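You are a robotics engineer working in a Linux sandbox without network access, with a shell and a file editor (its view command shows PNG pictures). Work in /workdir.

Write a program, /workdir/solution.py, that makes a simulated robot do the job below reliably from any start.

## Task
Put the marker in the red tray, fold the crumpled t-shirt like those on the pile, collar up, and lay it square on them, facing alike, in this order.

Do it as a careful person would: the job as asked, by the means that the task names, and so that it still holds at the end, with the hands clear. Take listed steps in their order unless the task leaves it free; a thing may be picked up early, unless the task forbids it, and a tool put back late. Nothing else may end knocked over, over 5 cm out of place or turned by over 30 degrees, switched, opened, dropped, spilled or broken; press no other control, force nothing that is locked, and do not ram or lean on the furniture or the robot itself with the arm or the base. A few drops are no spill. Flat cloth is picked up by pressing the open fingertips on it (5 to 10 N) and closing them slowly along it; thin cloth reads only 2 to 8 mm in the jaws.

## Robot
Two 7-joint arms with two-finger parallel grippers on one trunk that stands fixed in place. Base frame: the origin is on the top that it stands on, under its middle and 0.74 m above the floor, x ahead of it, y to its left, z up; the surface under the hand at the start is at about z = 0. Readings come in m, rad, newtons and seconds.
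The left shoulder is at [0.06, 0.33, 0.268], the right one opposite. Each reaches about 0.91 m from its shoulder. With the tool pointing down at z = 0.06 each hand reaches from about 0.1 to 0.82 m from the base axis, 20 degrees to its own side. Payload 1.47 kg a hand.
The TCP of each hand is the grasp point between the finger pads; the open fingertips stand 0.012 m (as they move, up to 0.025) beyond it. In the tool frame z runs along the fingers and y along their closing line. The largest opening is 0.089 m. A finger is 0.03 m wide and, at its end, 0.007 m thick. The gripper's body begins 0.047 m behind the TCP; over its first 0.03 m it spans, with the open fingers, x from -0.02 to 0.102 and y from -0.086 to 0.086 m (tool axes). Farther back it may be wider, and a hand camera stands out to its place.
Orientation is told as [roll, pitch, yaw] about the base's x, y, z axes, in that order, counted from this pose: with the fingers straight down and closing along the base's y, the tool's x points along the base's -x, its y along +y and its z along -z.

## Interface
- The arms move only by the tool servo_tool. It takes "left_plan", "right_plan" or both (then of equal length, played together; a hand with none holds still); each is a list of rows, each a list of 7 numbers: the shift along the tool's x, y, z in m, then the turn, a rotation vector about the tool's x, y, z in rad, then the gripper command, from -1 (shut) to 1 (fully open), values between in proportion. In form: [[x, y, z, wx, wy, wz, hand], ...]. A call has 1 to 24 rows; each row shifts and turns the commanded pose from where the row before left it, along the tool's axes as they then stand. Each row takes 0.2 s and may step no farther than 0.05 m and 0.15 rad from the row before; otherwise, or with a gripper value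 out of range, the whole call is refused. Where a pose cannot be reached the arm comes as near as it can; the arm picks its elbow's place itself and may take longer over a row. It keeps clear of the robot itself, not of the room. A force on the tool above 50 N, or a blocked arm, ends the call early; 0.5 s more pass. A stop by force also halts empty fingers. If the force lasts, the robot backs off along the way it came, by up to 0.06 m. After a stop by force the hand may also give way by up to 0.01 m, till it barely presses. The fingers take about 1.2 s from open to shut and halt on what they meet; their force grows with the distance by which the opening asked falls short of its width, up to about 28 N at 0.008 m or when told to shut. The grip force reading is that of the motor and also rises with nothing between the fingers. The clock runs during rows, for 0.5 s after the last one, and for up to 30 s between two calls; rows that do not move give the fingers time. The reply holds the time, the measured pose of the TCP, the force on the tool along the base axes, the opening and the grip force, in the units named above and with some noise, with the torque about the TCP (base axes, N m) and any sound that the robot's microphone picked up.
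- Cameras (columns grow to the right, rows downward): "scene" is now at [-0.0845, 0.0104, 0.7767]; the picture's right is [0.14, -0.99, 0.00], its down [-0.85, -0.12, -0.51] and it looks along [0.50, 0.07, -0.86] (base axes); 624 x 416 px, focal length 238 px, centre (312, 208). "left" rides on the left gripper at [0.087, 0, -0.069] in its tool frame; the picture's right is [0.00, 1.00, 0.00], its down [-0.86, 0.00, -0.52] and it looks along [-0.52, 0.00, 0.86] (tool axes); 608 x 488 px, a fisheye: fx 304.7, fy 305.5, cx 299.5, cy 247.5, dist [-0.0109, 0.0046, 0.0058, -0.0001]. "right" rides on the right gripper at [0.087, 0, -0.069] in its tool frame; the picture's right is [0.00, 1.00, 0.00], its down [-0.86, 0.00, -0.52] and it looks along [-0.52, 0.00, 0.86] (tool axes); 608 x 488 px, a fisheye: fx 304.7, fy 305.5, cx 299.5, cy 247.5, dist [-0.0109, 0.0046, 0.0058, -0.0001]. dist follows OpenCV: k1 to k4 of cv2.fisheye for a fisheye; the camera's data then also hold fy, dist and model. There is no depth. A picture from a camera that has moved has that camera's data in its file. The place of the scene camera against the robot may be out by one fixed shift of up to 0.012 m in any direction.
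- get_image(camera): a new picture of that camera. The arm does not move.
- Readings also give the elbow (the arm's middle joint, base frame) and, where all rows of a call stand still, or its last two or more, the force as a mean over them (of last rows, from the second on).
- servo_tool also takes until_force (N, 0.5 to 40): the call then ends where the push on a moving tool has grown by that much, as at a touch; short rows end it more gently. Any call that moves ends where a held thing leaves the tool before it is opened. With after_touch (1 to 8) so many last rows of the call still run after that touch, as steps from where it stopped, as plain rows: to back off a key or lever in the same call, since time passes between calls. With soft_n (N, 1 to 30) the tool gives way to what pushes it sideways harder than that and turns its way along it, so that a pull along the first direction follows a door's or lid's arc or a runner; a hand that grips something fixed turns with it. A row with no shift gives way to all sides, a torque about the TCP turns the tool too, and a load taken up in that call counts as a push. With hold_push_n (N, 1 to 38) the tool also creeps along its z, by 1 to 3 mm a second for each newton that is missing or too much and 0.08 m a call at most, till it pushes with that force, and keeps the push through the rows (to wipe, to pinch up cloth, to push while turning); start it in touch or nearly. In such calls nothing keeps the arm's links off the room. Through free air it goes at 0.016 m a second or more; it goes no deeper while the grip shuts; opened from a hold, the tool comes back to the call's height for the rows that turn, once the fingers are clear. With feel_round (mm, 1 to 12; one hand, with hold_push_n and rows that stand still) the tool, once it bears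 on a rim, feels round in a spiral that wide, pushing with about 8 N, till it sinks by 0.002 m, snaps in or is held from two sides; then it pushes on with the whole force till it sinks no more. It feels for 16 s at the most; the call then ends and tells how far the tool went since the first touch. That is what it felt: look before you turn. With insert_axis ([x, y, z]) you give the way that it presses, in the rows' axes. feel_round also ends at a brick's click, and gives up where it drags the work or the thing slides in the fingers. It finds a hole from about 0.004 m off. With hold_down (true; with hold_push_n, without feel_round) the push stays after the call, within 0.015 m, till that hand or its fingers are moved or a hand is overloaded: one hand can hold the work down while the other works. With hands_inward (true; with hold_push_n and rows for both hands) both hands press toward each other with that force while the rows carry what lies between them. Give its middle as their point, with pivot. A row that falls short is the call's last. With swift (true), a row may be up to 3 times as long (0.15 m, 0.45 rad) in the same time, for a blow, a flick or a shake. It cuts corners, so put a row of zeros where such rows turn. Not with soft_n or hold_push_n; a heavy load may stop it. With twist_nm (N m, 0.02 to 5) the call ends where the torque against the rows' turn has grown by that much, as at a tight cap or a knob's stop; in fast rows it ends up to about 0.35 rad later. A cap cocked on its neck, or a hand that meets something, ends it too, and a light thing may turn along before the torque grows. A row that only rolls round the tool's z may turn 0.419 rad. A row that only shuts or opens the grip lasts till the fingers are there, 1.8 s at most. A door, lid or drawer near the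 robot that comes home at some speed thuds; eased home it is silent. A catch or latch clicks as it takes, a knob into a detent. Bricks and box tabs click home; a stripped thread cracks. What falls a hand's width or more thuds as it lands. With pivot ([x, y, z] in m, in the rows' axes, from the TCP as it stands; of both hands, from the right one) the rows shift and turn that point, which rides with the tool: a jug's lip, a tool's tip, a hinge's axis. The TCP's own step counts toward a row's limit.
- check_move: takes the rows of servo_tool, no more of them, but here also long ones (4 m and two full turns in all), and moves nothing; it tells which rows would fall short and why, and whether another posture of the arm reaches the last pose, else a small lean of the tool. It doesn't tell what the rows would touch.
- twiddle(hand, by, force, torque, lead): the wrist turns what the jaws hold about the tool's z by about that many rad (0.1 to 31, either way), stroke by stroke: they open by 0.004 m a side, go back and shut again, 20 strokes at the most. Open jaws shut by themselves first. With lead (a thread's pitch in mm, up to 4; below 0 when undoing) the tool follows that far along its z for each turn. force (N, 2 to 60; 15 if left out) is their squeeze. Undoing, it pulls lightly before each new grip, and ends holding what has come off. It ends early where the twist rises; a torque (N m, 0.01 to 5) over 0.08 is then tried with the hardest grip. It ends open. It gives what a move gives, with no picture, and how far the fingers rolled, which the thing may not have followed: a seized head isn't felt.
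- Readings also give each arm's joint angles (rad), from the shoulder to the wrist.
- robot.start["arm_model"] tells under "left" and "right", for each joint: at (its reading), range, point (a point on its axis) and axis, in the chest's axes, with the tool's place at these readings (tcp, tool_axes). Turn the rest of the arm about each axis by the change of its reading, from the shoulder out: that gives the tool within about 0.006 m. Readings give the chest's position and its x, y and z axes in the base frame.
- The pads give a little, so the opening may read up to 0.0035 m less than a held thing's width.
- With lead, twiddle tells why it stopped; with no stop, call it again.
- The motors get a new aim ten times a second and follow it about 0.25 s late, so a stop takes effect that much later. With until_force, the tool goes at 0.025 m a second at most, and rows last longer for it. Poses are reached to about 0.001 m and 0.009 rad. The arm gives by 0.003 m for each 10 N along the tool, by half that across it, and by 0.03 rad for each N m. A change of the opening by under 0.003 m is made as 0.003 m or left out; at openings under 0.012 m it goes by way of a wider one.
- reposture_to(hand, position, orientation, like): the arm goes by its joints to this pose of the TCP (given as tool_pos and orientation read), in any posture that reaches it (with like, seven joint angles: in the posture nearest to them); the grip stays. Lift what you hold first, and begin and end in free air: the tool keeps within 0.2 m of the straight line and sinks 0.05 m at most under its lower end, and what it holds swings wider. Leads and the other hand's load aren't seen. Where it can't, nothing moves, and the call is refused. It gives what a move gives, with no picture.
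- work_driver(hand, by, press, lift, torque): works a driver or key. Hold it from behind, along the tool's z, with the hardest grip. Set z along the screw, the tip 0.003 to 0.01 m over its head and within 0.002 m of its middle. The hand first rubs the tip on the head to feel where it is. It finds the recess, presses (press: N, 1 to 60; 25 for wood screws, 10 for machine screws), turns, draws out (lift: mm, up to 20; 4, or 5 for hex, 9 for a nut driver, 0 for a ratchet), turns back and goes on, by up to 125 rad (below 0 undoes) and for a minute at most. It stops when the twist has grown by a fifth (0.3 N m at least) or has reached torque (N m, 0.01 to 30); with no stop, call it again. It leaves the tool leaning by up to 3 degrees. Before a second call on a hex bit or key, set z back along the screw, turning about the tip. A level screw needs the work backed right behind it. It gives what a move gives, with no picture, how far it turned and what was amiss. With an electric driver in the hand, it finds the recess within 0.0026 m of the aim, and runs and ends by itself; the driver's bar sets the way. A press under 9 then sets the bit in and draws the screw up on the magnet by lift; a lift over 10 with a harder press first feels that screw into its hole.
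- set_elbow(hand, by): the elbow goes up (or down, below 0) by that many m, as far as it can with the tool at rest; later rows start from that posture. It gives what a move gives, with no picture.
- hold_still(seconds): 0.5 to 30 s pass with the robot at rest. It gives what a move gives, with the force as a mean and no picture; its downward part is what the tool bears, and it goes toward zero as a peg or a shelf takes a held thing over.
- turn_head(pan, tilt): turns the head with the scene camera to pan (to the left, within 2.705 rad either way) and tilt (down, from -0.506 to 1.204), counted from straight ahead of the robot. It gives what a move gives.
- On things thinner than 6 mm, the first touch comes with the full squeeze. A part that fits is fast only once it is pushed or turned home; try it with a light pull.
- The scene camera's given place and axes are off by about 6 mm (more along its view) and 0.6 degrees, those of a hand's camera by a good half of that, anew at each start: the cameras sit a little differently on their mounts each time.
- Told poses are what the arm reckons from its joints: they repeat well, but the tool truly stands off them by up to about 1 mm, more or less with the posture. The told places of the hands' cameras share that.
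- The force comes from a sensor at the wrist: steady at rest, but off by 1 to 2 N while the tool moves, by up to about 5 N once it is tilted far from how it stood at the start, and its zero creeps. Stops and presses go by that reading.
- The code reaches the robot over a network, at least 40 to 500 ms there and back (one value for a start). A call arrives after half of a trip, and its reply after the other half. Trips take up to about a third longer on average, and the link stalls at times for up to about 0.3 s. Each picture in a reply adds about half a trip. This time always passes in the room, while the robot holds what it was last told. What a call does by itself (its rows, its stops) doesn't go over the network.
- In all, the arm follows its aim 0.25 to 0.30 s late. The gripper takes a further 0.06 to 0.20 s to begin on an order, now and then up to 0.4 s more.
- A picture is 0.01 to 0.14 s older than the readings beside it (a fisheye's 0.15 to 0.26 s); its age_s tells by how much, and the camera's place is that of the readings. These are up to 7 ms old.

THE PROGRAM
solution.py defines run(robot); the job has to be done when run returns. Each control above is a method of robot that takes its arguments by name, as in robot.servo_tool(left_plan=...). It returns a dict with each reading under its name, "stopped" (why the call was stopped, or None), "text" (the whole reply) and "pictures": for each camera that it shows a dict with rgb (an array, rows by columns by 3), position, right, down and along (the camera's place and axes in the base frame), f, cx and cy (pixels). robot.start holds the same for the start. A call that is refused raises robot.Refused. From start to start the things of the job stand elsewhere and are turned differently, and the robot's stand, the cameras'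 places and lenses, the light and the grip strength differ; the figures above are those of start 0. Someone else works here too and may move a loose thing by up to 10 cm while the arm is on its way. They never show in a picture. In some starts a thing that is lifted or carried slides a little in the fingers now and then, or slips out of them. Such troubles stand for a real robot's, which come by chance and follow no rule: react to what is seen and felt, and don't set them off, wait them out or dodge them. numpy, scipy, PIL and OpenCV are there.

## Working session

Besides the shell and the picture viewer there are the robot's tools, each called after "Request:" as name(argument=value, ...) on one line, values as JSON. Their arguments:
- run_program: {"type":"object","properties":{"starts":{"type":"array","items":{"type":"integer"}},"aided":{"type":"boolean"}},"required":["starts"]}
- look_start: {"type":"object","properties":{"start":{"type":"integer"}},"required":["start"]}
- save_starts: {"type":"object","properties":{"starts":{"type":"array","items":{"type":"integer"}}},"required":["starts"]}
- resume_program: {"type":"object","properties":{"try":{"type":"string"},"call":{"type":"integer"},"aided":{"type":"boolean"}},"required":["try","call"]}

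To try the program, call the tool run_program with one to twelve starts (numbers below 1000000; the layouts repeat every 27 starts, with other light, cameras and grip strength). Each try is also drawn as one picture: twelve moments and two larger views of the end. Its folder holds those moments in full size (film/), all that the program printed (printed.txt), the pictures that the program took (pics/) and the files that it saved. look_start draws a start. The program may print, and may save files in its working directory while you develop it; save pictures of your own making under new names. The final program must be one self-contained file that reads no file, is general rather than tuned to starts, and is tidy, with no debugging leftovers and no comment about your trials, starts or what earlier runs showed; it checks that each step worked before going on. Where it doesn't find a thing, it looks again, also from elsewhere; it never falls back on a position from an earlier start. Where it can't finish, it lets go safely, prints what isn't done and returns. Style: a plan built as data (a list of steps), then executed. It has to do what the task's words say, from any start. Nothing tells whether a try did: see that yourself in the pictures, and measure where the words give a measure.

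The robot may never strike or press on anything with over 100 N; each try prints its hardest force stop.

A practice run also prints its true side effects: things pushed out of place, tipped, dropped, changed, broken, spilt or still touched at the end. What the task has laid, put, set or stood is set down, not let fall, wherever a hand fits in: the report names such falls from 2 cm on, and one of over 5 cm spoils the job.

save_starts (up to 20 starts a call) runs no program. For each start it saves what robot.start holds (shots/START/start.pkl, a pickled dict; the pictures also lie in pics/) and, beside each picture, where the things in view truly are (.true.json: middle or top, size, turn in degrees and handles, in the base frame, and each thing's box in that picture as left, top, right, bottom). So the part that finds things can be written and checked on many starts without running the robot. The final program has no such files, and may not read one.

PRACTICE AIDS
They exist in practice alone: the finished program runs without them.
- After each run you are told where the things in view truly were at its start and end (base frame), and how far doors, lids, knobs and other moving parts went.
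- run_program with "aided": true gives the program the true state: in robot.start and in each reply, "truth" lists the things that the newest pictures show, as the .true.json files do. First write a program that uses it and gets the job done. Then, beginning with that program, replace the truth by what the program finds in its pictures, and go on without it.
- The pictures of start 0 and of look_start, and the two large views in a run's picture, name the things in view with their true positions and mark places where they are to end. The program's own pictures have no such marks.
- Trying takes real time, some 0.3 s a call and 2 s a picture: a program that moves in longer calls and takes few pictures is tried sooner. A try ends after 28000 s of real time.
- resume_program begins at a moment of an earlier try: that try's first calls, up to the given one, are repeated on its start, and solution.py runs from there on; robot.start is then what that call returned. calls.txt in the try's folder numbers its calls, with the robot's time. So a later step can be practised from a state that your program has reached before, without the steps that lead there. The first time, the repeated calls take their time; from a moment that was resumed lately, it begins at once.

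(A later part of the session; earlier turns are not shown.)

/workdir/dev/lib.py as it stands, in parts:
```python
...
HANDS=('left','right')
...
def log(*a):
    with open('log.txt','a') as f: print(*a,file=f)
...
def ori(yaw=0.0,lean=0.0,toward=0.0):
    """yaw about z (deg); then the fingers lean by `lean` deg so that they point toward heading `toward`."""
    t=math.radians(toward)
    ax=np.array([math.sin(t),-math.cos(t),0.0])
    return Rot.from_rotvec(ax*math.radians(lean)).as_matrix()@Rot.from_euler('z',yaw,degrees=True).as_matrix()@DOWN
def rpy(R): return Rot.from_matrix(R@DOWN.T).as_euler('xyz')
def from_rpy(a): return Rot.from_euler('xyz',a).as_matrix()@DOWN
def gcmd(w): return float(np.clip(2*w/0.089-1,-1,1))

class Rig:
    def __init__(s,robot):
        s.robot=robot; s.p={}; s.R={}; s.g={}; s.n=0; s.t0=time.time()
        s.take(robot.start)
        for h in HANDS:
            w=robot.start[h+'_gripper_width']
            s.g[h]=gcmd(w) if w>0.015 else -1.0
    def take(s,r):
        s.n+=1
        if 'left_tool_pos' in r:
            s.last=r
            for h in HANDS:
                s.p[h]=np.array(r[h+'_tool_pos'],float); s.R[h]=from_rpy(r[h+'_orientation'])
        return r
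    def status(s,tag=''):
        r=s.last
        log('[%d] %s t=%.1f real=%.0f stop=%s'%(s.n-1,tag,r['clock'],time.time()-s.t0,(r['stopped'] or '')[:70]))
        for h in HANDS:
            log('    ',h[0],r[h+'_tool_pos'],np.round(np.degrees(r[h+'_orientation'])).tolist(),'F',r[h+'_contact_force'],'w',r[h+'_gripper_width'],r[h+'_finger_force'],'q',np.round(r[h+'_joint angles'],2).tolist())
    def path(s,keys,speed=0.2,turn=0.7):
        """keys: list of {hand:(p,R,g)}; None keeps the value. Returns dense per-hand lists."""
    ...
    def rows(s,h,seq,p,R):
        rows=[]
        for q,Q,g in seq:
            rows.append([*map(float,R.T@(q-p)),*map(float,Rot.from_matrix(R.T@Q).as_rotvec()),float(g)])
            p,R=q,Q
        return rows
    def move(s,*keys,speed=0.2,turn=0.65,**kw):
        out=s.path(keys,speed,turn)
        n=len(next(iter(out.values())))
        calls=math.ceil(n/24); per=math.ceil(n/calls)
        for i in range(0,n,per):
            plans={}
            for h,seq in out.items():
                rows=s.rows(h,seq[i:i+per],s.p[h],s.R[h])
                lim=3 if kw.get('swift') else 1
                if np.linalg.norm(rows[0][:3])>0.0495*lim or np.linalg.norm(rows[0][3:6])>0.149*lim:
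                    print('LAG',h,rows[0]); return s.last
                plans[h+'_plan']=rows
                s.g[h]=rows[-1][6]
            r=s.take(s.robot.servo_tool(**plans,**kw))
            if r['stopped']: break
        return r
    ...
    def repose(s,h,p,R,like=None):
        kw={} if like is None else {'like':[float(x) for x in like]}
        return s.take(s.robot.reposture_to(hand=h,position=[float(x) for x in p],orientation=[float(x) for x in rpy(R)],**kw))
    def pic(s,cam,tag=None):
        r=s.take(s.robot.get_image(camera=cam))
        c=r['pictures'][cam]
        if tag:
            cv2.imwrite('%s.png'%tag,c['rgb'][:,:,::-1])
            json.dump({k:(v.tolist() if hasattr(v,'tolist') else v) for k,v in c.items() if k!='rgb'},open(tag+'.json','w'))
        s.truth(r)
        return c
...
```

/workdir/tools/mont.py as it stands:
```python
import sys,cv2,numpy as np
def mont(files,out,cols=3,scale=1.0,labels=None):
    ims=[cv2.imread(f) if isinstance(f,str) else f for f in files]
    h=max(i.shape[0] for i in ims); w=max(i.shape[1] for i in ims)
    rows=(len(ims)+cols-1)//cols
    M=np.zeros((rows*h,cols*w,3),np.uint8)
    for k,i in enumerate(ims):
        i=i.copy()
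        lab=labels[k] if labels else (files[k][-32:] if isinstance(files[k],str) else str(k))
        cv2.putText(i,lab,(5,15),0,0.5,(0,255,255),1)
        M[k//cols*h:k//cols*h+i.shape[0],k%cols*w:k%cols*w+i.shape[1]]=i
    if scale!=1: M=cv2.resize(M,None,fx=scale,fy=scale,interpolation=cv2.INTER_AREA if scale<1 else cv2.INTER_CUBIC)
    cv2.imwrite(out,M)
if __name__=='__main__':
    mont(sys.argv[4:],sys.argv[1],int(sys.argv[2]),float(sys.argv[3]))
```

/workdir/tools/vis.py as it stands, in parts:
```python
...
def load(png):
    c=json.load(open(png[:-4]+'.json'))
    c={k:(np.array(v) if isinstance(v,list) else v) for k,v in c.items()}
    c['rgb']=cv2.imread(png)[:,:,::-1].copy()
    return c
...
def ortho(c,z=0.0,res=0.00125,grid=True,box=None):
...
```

View /workdir/v/m1.png

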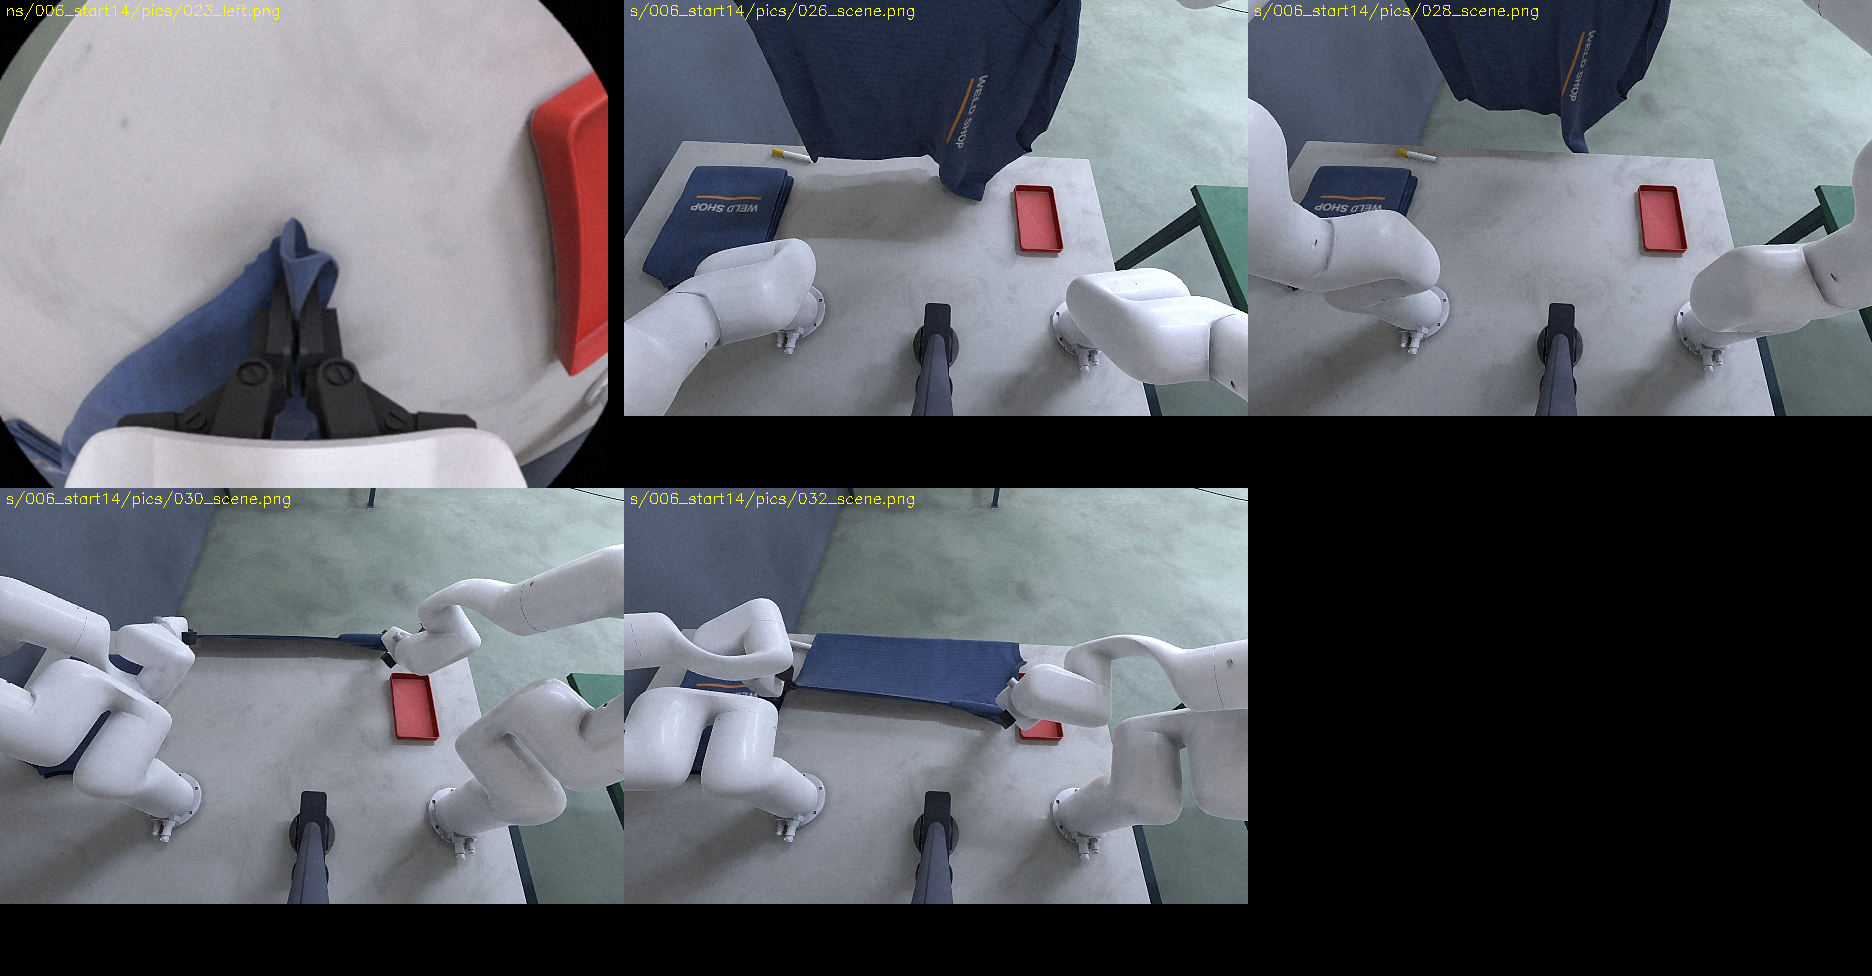

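```bash
cd /workdir; cat runs/006_start14/calls.txt | tr '\n' ';'; python3 - <<'E'
src=open('dev/lib.py').read()
src=src.replace("""            for h in HANDS:
                s.p[h]=np.array(r[h+'_tool_pos'],float); s.R[h]=from_rpy(r[h+'_orientation'])
""","""            for h in HANDS:
                p=np.array(r[h+'_tool_pos'],float); R=from_rpy(r[h+'_orientation'])
                if h not in s.p or sync or r['stopped'] or np.linalg.norm(p-s.p[h])>0.012 or Rot.from_matrix(R.T@s.R[h]).magnitude()>0.1:
                    if h in s.p and not sync and not r['stopped']: log('SHORT',h,p,s.p[h])
                    s.p[h]=p; s.R[h]=R
""").replace("def take(s,r):","def take(s,r,sync=False):")
src=src.replace("s.g[h]=rows[-1][6]","s.p[h],s.R[h],s.g[h]=seq[i:i+per][-1]")
src=src.replace("orientation=[float(x) for x in rpy(R)],**kw))","orientation=[float(x) for x in rpy(R)],**kw),True)")
src+='''
SH={'left':np.array([0.06,0.33]),'right':np.array([0.06,-0.33])}
def auto(h,p,yaw,lo=0.25,hi=0.6):
    d=np.array(p[:2])-SH[h]; rr=np.hypot(*d)
    for lean in sorted(range(-60,91),key=abs):
        a=math.radians(lean)
        W=(rr-0.247*math.sin(a)-0.076*math.cos(a),p[2]+0.247*math.cos(a)-0.076*math.sin(a)-0.268)
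        if lo<=math.hypot(*W)<=hi and W[0]>0.12: break
    else: lean=65
    return ori(yaw,lean,math.degrees(math.atan2(d[1],d[0])))
def A(h,p,yaw,g=None): return (p,auto(h,p,yaw),g)
def K(l=None,r=None,**kw):
    k=dict(kw)
    if l: k['left']=A('left',list(l[:3]),*l[3:])
    if r: k['right']=A('right',list(r[:3]),*r[3:])
    return k
'''
open('dev/lib.py','w').write(src)
E
cat > dev/e4.py <<'E'
def run(robot):
    r=Rig(robot); r.status('start')
    r.move(K((0.64,0.50,0.28,270),(0.64,-0.03,0.28,120))); r.status('low')
    r.pic('scene')
    r.move(K((0.42,0.51,0.25,270),(0.36,-0.02,0.28,110)),K((0.22,0.53,0.2,270),(0.12,0.0,0.3,100))); r.status('drag')
    r.pic('scene');r.pic('left');r.pic('right')
    r.move(K((0.19,0.525,0.12,270),(0.11,0.0,0.2,100))); r.status('apex')
    r.pic('scene');r.pic('left');r.pic('right')
    r.move(K((0.22,0.51,0.10,270),(0.19,-0.01,0.13,100)),K((0.24,0.5,0.08,270),(0.25,-0.02,0.06,100)),speed=0.12); r.status('over')
    r.pic('scene');r.pic('left');r.pic('right')
    r.move({'left':(None,None,gcmd(0.04)),'right':(None,None,gcmd(0.04))})
    r.move(K((0.28,0.5,0.2,270),(0.29,-0.02,0.2,100)),K((0.4,0.5,0.42,220),(0.4,-0.1,0.42,140))); r.status('up')
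    r.pic('scene');r.pic('left');r.pic('right')
E
cat dev/lib.py dev/e4.py > solution.py
```

```text
1 3.7 s reposture_to;2 8.1 s reposture_to;3 8.2 s get_image;4 8.4 s get_image;5 10.5 s servo_tool;6 11.6 s servo_tool;7 13.8 s servo_tool;8 17.8 s servo_tool;9 17.9 s get_image;10 20.9 s servo_tool;11 21.0 s get_image;12 21.2 s get_image;13 22.9 s servo_tool;14 24.7 s servo_tool;15 26.8 s servo_tool;16 34.2 s servo_tool;17 34.3 s get_image;18 39.5 s servo_tool;19 39.6 s get_image;20 41.6 s servo_tool;21 41.7 s get_image;22 45.3 s servo_tool;23 45.4 s get_image;24 48.0 s servo_tool;25 48.1 s get_image;
```

Request:
resume_program(try="006_start14", call=19, aided=true)

```text
start 14: the program ran to its end; ended at 56 s after 19 calls; force stops 0; side effects: none; picture: runs/007_start14/film.png
truly, at the start (base frame, m): marker middle [0.521, 0.473, 0.01], turned 78.0 degrees; red tray top [0.343, -0.26, 0.004], turned 91.0 degrees; blue work t-shirt middle [0.352, 0.154, 0.02], its own corners (two of the hem, then the upper outer ends) [[0.428, -0.099, 0.01], [0.367, 0.095, 0.001], [0.333, 0.195, 0.02], [0.362, -0.111, 0.006]], the middle of its top edge [0.324, 0.108, 0.002], 25% lying open; red tray middle [0.343, -0.26, 0.013], turned 91.0 degrees; folded blue t-shirt middle [0.277, 0.589, 0.029], turned 91.0 degrees; folded blue t-shirt middle [0.271, 0.583, 0.01], turned 89.0 degrees
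truly, at the end (base frame, m): marker middle [0.517, 0.475, 0.01], turned 73.0 degrees; red tray top [0.343, -0.26, 0.004], turned 91.0 degrees; blue work t-shirt middle [0.284, 0.155, 0.015], its own corners (two of the hem, then the upper outer ends) [[0.259, 0.508, 0.06], [0.481, 0.389, 0.002], [0.295, -0.083, 0.005], [0.317, -0.05, 0.045]], the middle of its top edge [0.236, -0.064, 0.002], 42% lying open; folded blue t-shirt middle [0.277, 0.589, 0.029], turned 91.0 degrees; folded blue t-shirt middle [0.271, 0.583, 0.01], turned 89.0 degrees; red tray middle [0.343, -0.26, 0.013], turned 91.0 degrees
```

```bash
cd /workdir; d=$(ls -d runs/007*); cat $d/log.txt | cut -c1-180 | uniq; python3 tools/mont.py v/m1.png 3 0.85 $(ls $d/pics/*.png | tail -12)
```

```text
[0] start t=39.6 real=0 stop=
     l [0.4514, 0.3317, 0.5467] [45.0, -0.0, -90.0] F [0.3, -3.4, -0.1] w 0.0028 10.6 q [-0.26, -0.74, 0.13, 2.09, 0.22, 1.02, 1.4]
     r [0.45, -0.1985, 0.5512] [-35.0, 30.0, 126.0] F [-0.6, 2.5, 0.0] w 0.0036 23.2 q [0.16, -0.64, 0.19, 2.01, -0.16, 1.03, 1.17]
[1] low t=42.4 real=45 stop=
     l [0.6407, 0.5006, 0.2814] [0.0, 0.0, -90.0] F [0.2, -2.7, 0.2] w 0.0028 10.8 q [-0.33, 0.47, 0.06, 1.27, -0.03, 1.41, 1.31]
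     r [0.6399, -0.0309, 0.2796] [-8.0, 0.0, 120.0] F [-0.4, 2.1, 0.7] w 0.0036 23.5 q [0.22, 0.55, 0.38, 1.22, -0.21, 1.26, 1.63]
   TRUTH {'top_z': 0.278, 'own_corners': [[0.627, 0.531, 0.278], [0.526, 0.403, 0.002], [0.43, -0.093, 0.009], [0.642, -0.055, 0.258]], 'lies_open': 0.33, 'neck': [0.619, -0.063, -
[3] drag t=46.2 real=117 stop=
     l [0.2191, 0.5278, 0.1988] [0.0, -0.0, -90.0] F [-1.1, -4.2, 0.5] w 0.0028 10.6 q [-0.62, -0.79, -0.25, 2.76, -0.19, 1.17, 0.86]
     r [0.121, -0.0003, 0.2981] [-0.0, -0.0, 100.0] F [0.8, 4.3, -1.2] w 0.0036 22.7 q [0.52, -0.66, 0.65, 2.29, 0.38, 1.42, 2.4]
   TRUTH {'top_z': 0.293, 'own_corners': [[0.206, 0.557, 0.195], [0.481, 0.389, 0.002], [0.295, -0.083, 0.005], [0.113, -0.026, 0.276]], 'lies_open': 0.43, 'neck': [0.229, -0.065, 
   TRUTH {'top_z': 0.293, 'own_corners': [[0.206, 0.557, 0.195], [0.481, 0.389, 0.002], [0.295, -0.083, 0.005], [0.113, -0.026, 0.276]], 'lies_open': 0.43, 'neck': [0.229, -0.066, 
[7] apex t=47.9 real=149 stop=
     l [0.1894, 0.5247, 0.1201] [-8.0, -12.0, -89.0] F [-0.5, -2.2, 0.2] w 0.0028 10.7 q [-0.62, -0.48, -0.38, 2.77, -0.17, 1.09, 0.74]
     r [0.1106, -0.0009, 0.1994] [-0.0, 0.0, 100.0] F [0.6, 2.6, -0.6] w 0.0036 23.1 q [0.54, -0.63, 0.79, 2.52, 0.48, 1.14, 2.41]
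   TRUTH {'top_z': 0.195, 'own_corners': [[0.182, 0.559, 0.111], [0.481, 0.389, 0.002], [0.295, -0.083, 0.005], [0.103, -0.027, 0.178]], 'lies_open': 0.48, 'neck': [0.234, -0.063, 
   TRUTH {'top_z': 0.195, 'own_corners': [[0.183, 0.559, 0.111], [0.481, 0.389, 0.002], [0.295, -0.083, 0.005], [0.103, -0.027, 0.177]], 'lies_open': 0.48, 'neck': [0.234, -0.063, 
   TRUTH {'top_z': 0.195, 'own_corners': [[0.183, 0.559, 0.112], [0.481, 0.389, 0.002], [0.295, -0.083, 0.005], [0.103, -0.027, 0.177]], 'lies_open': 0.48, 'neck': [0.234, -0.063, 
[11] over t=50.9 real=204 stop=
     l [0.2398, 0.4997, 0.0801] [-12.0, -11.0, -89.0] F [-0.3, -1.1, 0.1] w 0.0028 11.2 q [-0.5, -0.28, -0.27, 2.76, -0.09, 0.93, 0.89]
     r [0.2505, -0.0203, 0.0596] [-0.0, -0.0, 100.0] F [-0.2, 1.4, 0.0] w 0.0036 23.5 q [0.13, -0.03, 0.9, 2.63, 0.05, 0.53, 2.38]
   TRUTH {'top_z': 0.079, 'own_corners': [[0.231, 0.535, 0.073], [0.481, 0.389, 0.002], [0.295, -0.083, 0.005], [0.243, -0.047, 0.037]], 'lies_open': 0.44, 'neck': [0.234, -0.064, 
   TRUTH {'top_z': 0.079, 'own_corners': [[0.232, 0.534, 0.073], [0.481, 0.389, 0.002], [0.295, -0.083, 0.005], [0.243, -0.047, 0.037]], 'lies_open': 0.44, 'neck': [0.234, -0.064, 
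[16] up t=55.8 real=267 stop=
     l [0.3997, 0.5005, 0.4196] [0.0, 0.0, -140.0] F [-0.4, -0.3, 0.1] w 0.0396 0.1 q [-0.22, -0.29, -0.19, 1.78, -0.06, 1.64, 0.29]
     r [0.4002, -0.1013, 0.4188] [0.0, 0.0, 140.0] F [0.2, 0.0, -0.1] w 0.0396 0.1 q [0.13, -0.2, 0.39, 1.69, 0.08, 1.64, 1.23]
   TRUTH {'top_z': 0.06, 'own_corners': [[0.259, 0.508, 0.06], [0.481, 0.389, 0.002], [0.295, -0.083, 0.005], [0.317, -0.05, 0.045]], 'lies_open': 0.42, 'neck': [0.236, -0.064, 0.0
```

View /workdir/v/m1.png

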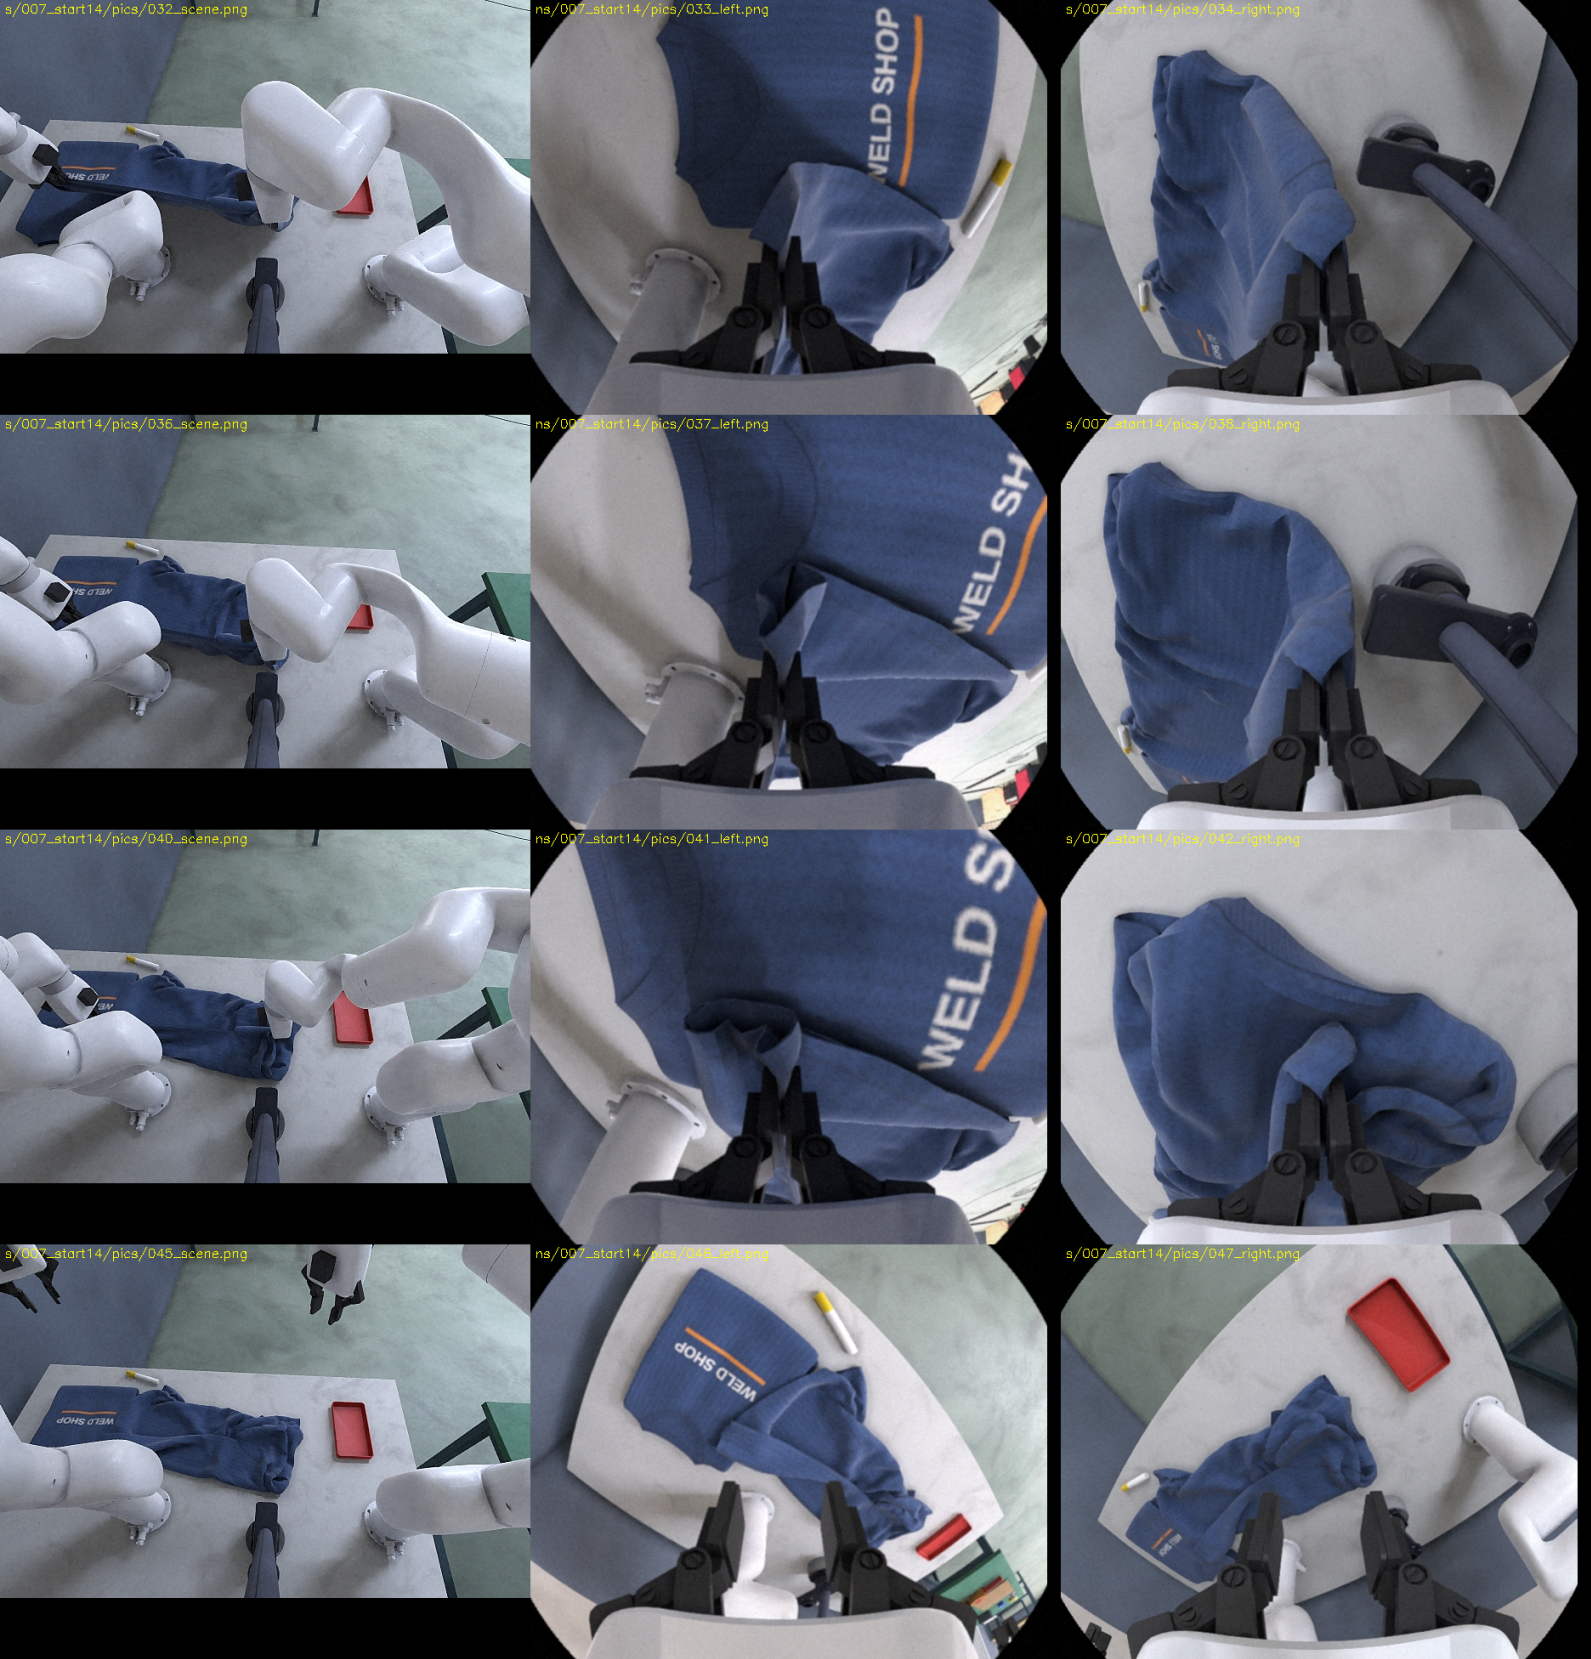

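Request:
resume_program(try="006_start14", call=19, aided=true)

```text
start 14: the program ran to its end; ended at 62 s after 19 calls; force stops 0; side effects: none; picture: runs/008_start14/film.png
truly, at the start (base frame, m): marker middle [0.521, 0.473, 0.01], turned 78.0 degrees; red tray top [0.343, -0.26, 0.004], turned 91.0 degrees; blue work t-shirt middle [0.352, 0.154, 0.02], its own corners (two of the hem, then the upper outer ends) [[0.428, -0.099, 0.01], [0.367, 0.095, 0.001], [0.333, 0.195, 0.02], [0.362, -0.111, 0.006]], the middle of its top edge [0.324, 0.108, 0.002], 25% lying open; red tray middle [0.343, -0.26, 0.013], turned 91.0 degrees; folded blue t-shirt middle [0.277, 0.589, 0.029], turned 91.0 degrees; folded blue t-shirt middle [0.271, 0.583, 0.01], turned 89.0 degrees
truly, at the end (base frame, m): marker middle [0.521, 0.473, 0.01], turned 78.0 degrees; red tray top [0.343, -0.26, 0.004], turned 91.0 degrees; blue work t-shirt middle [0.313, 0.151, 0.009], its own corners (two of the hem, then the upper outer ends) [[0.283, 0.5, 0.049], [0.521, 0.476, 0.032], [0.569, -0.073, 0.001], [0.316, -0.021, 0.027]], the middle of its top edge [0.192, -0.12, 0.002], 66% lying open; folded blue t-shirt middle [0.277, 0.589, 0.029], turned 91.0 degrees; folded blue t-shirt middle [0.271, 0.583, 0.01], turned 89.0 degrees
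```

```bash
cd /workdir; tail -2 /tmp/load.txt; d=$(ls -d runs/008*); cat $d/log.txt | grep -v "^     [lr]" | sed 's/TRUTH//; s/.own_corners.//' | uniq -w 60; python3 tools/mont.py v/m1.png 3 0.85 $(ls $d/pics/*.png | tail -11)
```

```text
0.04 0.01 0.00 1/128 1680
0.03 0.01 0.00 1/128 1682
[0] start t=39.6 real=0 stop=
[1] out t=42.8 real=43 stop=
    {'top_z': 0.4, : [[0.668, 0.502, 0.398], [0.696, 0.517, -0.075], [0.647, 0.076, -0.256], [0.689, -0.084, 0.376]], 'lies_open': 0.11, 'neck': [0.667, -0.089, 0.073]}
[5] low t=50.2 real=146 stop=
    {'top_z': 0.099, : [[0.353, 0.526, 0.099], [0.589, 0.478, -0.218], [0.575, -0.032, -0.307], [0.257, -0.062, 0.057]], 'lies_open': 0.52, 'neck': [0.517, -0.132, 0.002]}
[7] drag t=52.4 real=189 stop=
    {'top_z': 0.293, : [[0.186, 0.536, 0.218], [0.52, 0.476, 0.031], [0.569, -0.073, 0.001], [0.123, -0.051, 0.276]], 'lies_open': 0.67, 'neck': [0.192, -0.115, 0.018]}
    {'top_z': 0.293, : [[0.185, 0.536, 0.218], [0.52, 0.476, 0.031], [0.569, -0.073, 0.001], [0.123, -0.051, 0.277]], 'lies_open': 0.67, 'neck': [0.192, -0.115, 0.016]}
[11] over t=56.0 real=261 stop=
    {'top_z': 0.077, : [[0.237, 0.53, 0.077], [0.521, 0.476, 0.031], [0.569, -0.073, 0.001], [0.274, -0.05, 0.028]], 'lies_open': 0.68, 'neck': [0.191, -0.119, 0.002]}
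    {'top_z': 0.078, : [[0.237, 0.531, 0.077], [0.521, 0.476, 0.031], [0.569, -0.073, 0.001], [0.274, -0.05, 0.028]], 'lies_open': 0.68, 'neck': [0.191, -0.119, 0.002]}
[16] up t=61.4 real=328 stop=
    {'top_z': 0.078, : [[0.283, 0.5, 0.049], [0.521, 0.476, 0.032], [0.569, -0.073, 0.001], [0.316, -0.021, 0.027]], 'lies_open': 0.66, 'neck': [0.192, -0.12, 0.002]}
```

View /workdir/v/m1.png

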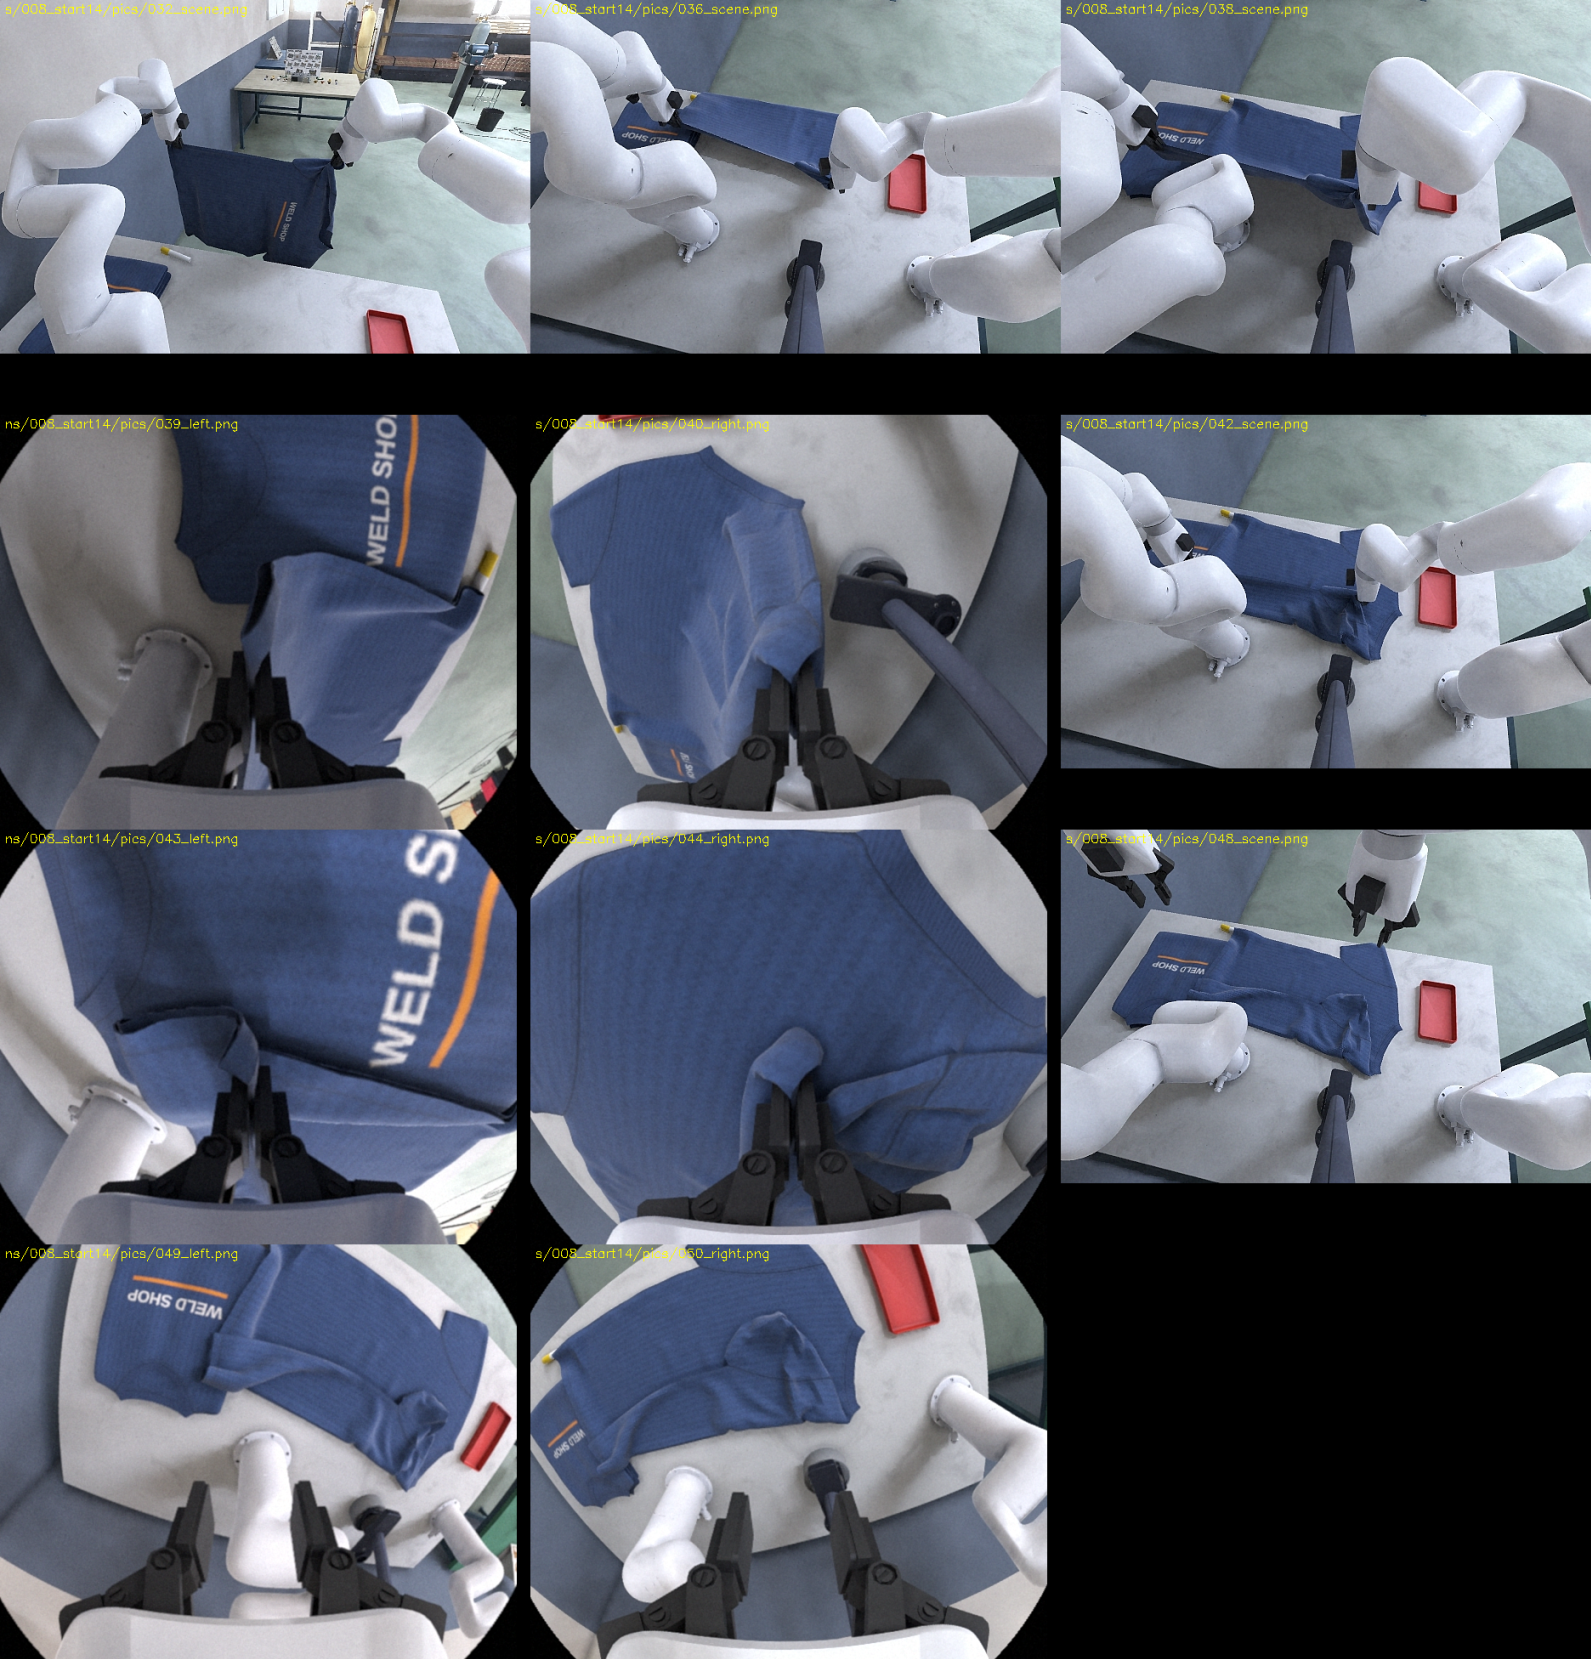

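```bash
cd /workdir; cat > tools/o.py <<'E'
import sys; sys.path.insert(0,'tools')
from vis import *
# usage: o.py z res x0 x1 y0 y1 cols files...
z,res=float(sys.argv[1]),float(sys.argv[2]); box=[float(a) for a in sys.argv[3:7]]; cols=int(sys.argv[7]); fs=sys.argv[8:]
def br(i): return np.clip(255*(i/255.)**0.7,0,255).astype(np.uint8)
mont([br(ortho(load(f),z,res=res,box=box)) for f in fs],'v/m1.png',cols,1,labels=[f[-32:] for f in fs])
E
python3 tools/o.py 0.003 0.001 0.0 0.62 -0.25 0.62 2 runs/008_start14/pics/050_right.png runs/008_start14/pics/049_left.png
```

```text
(no output)
```

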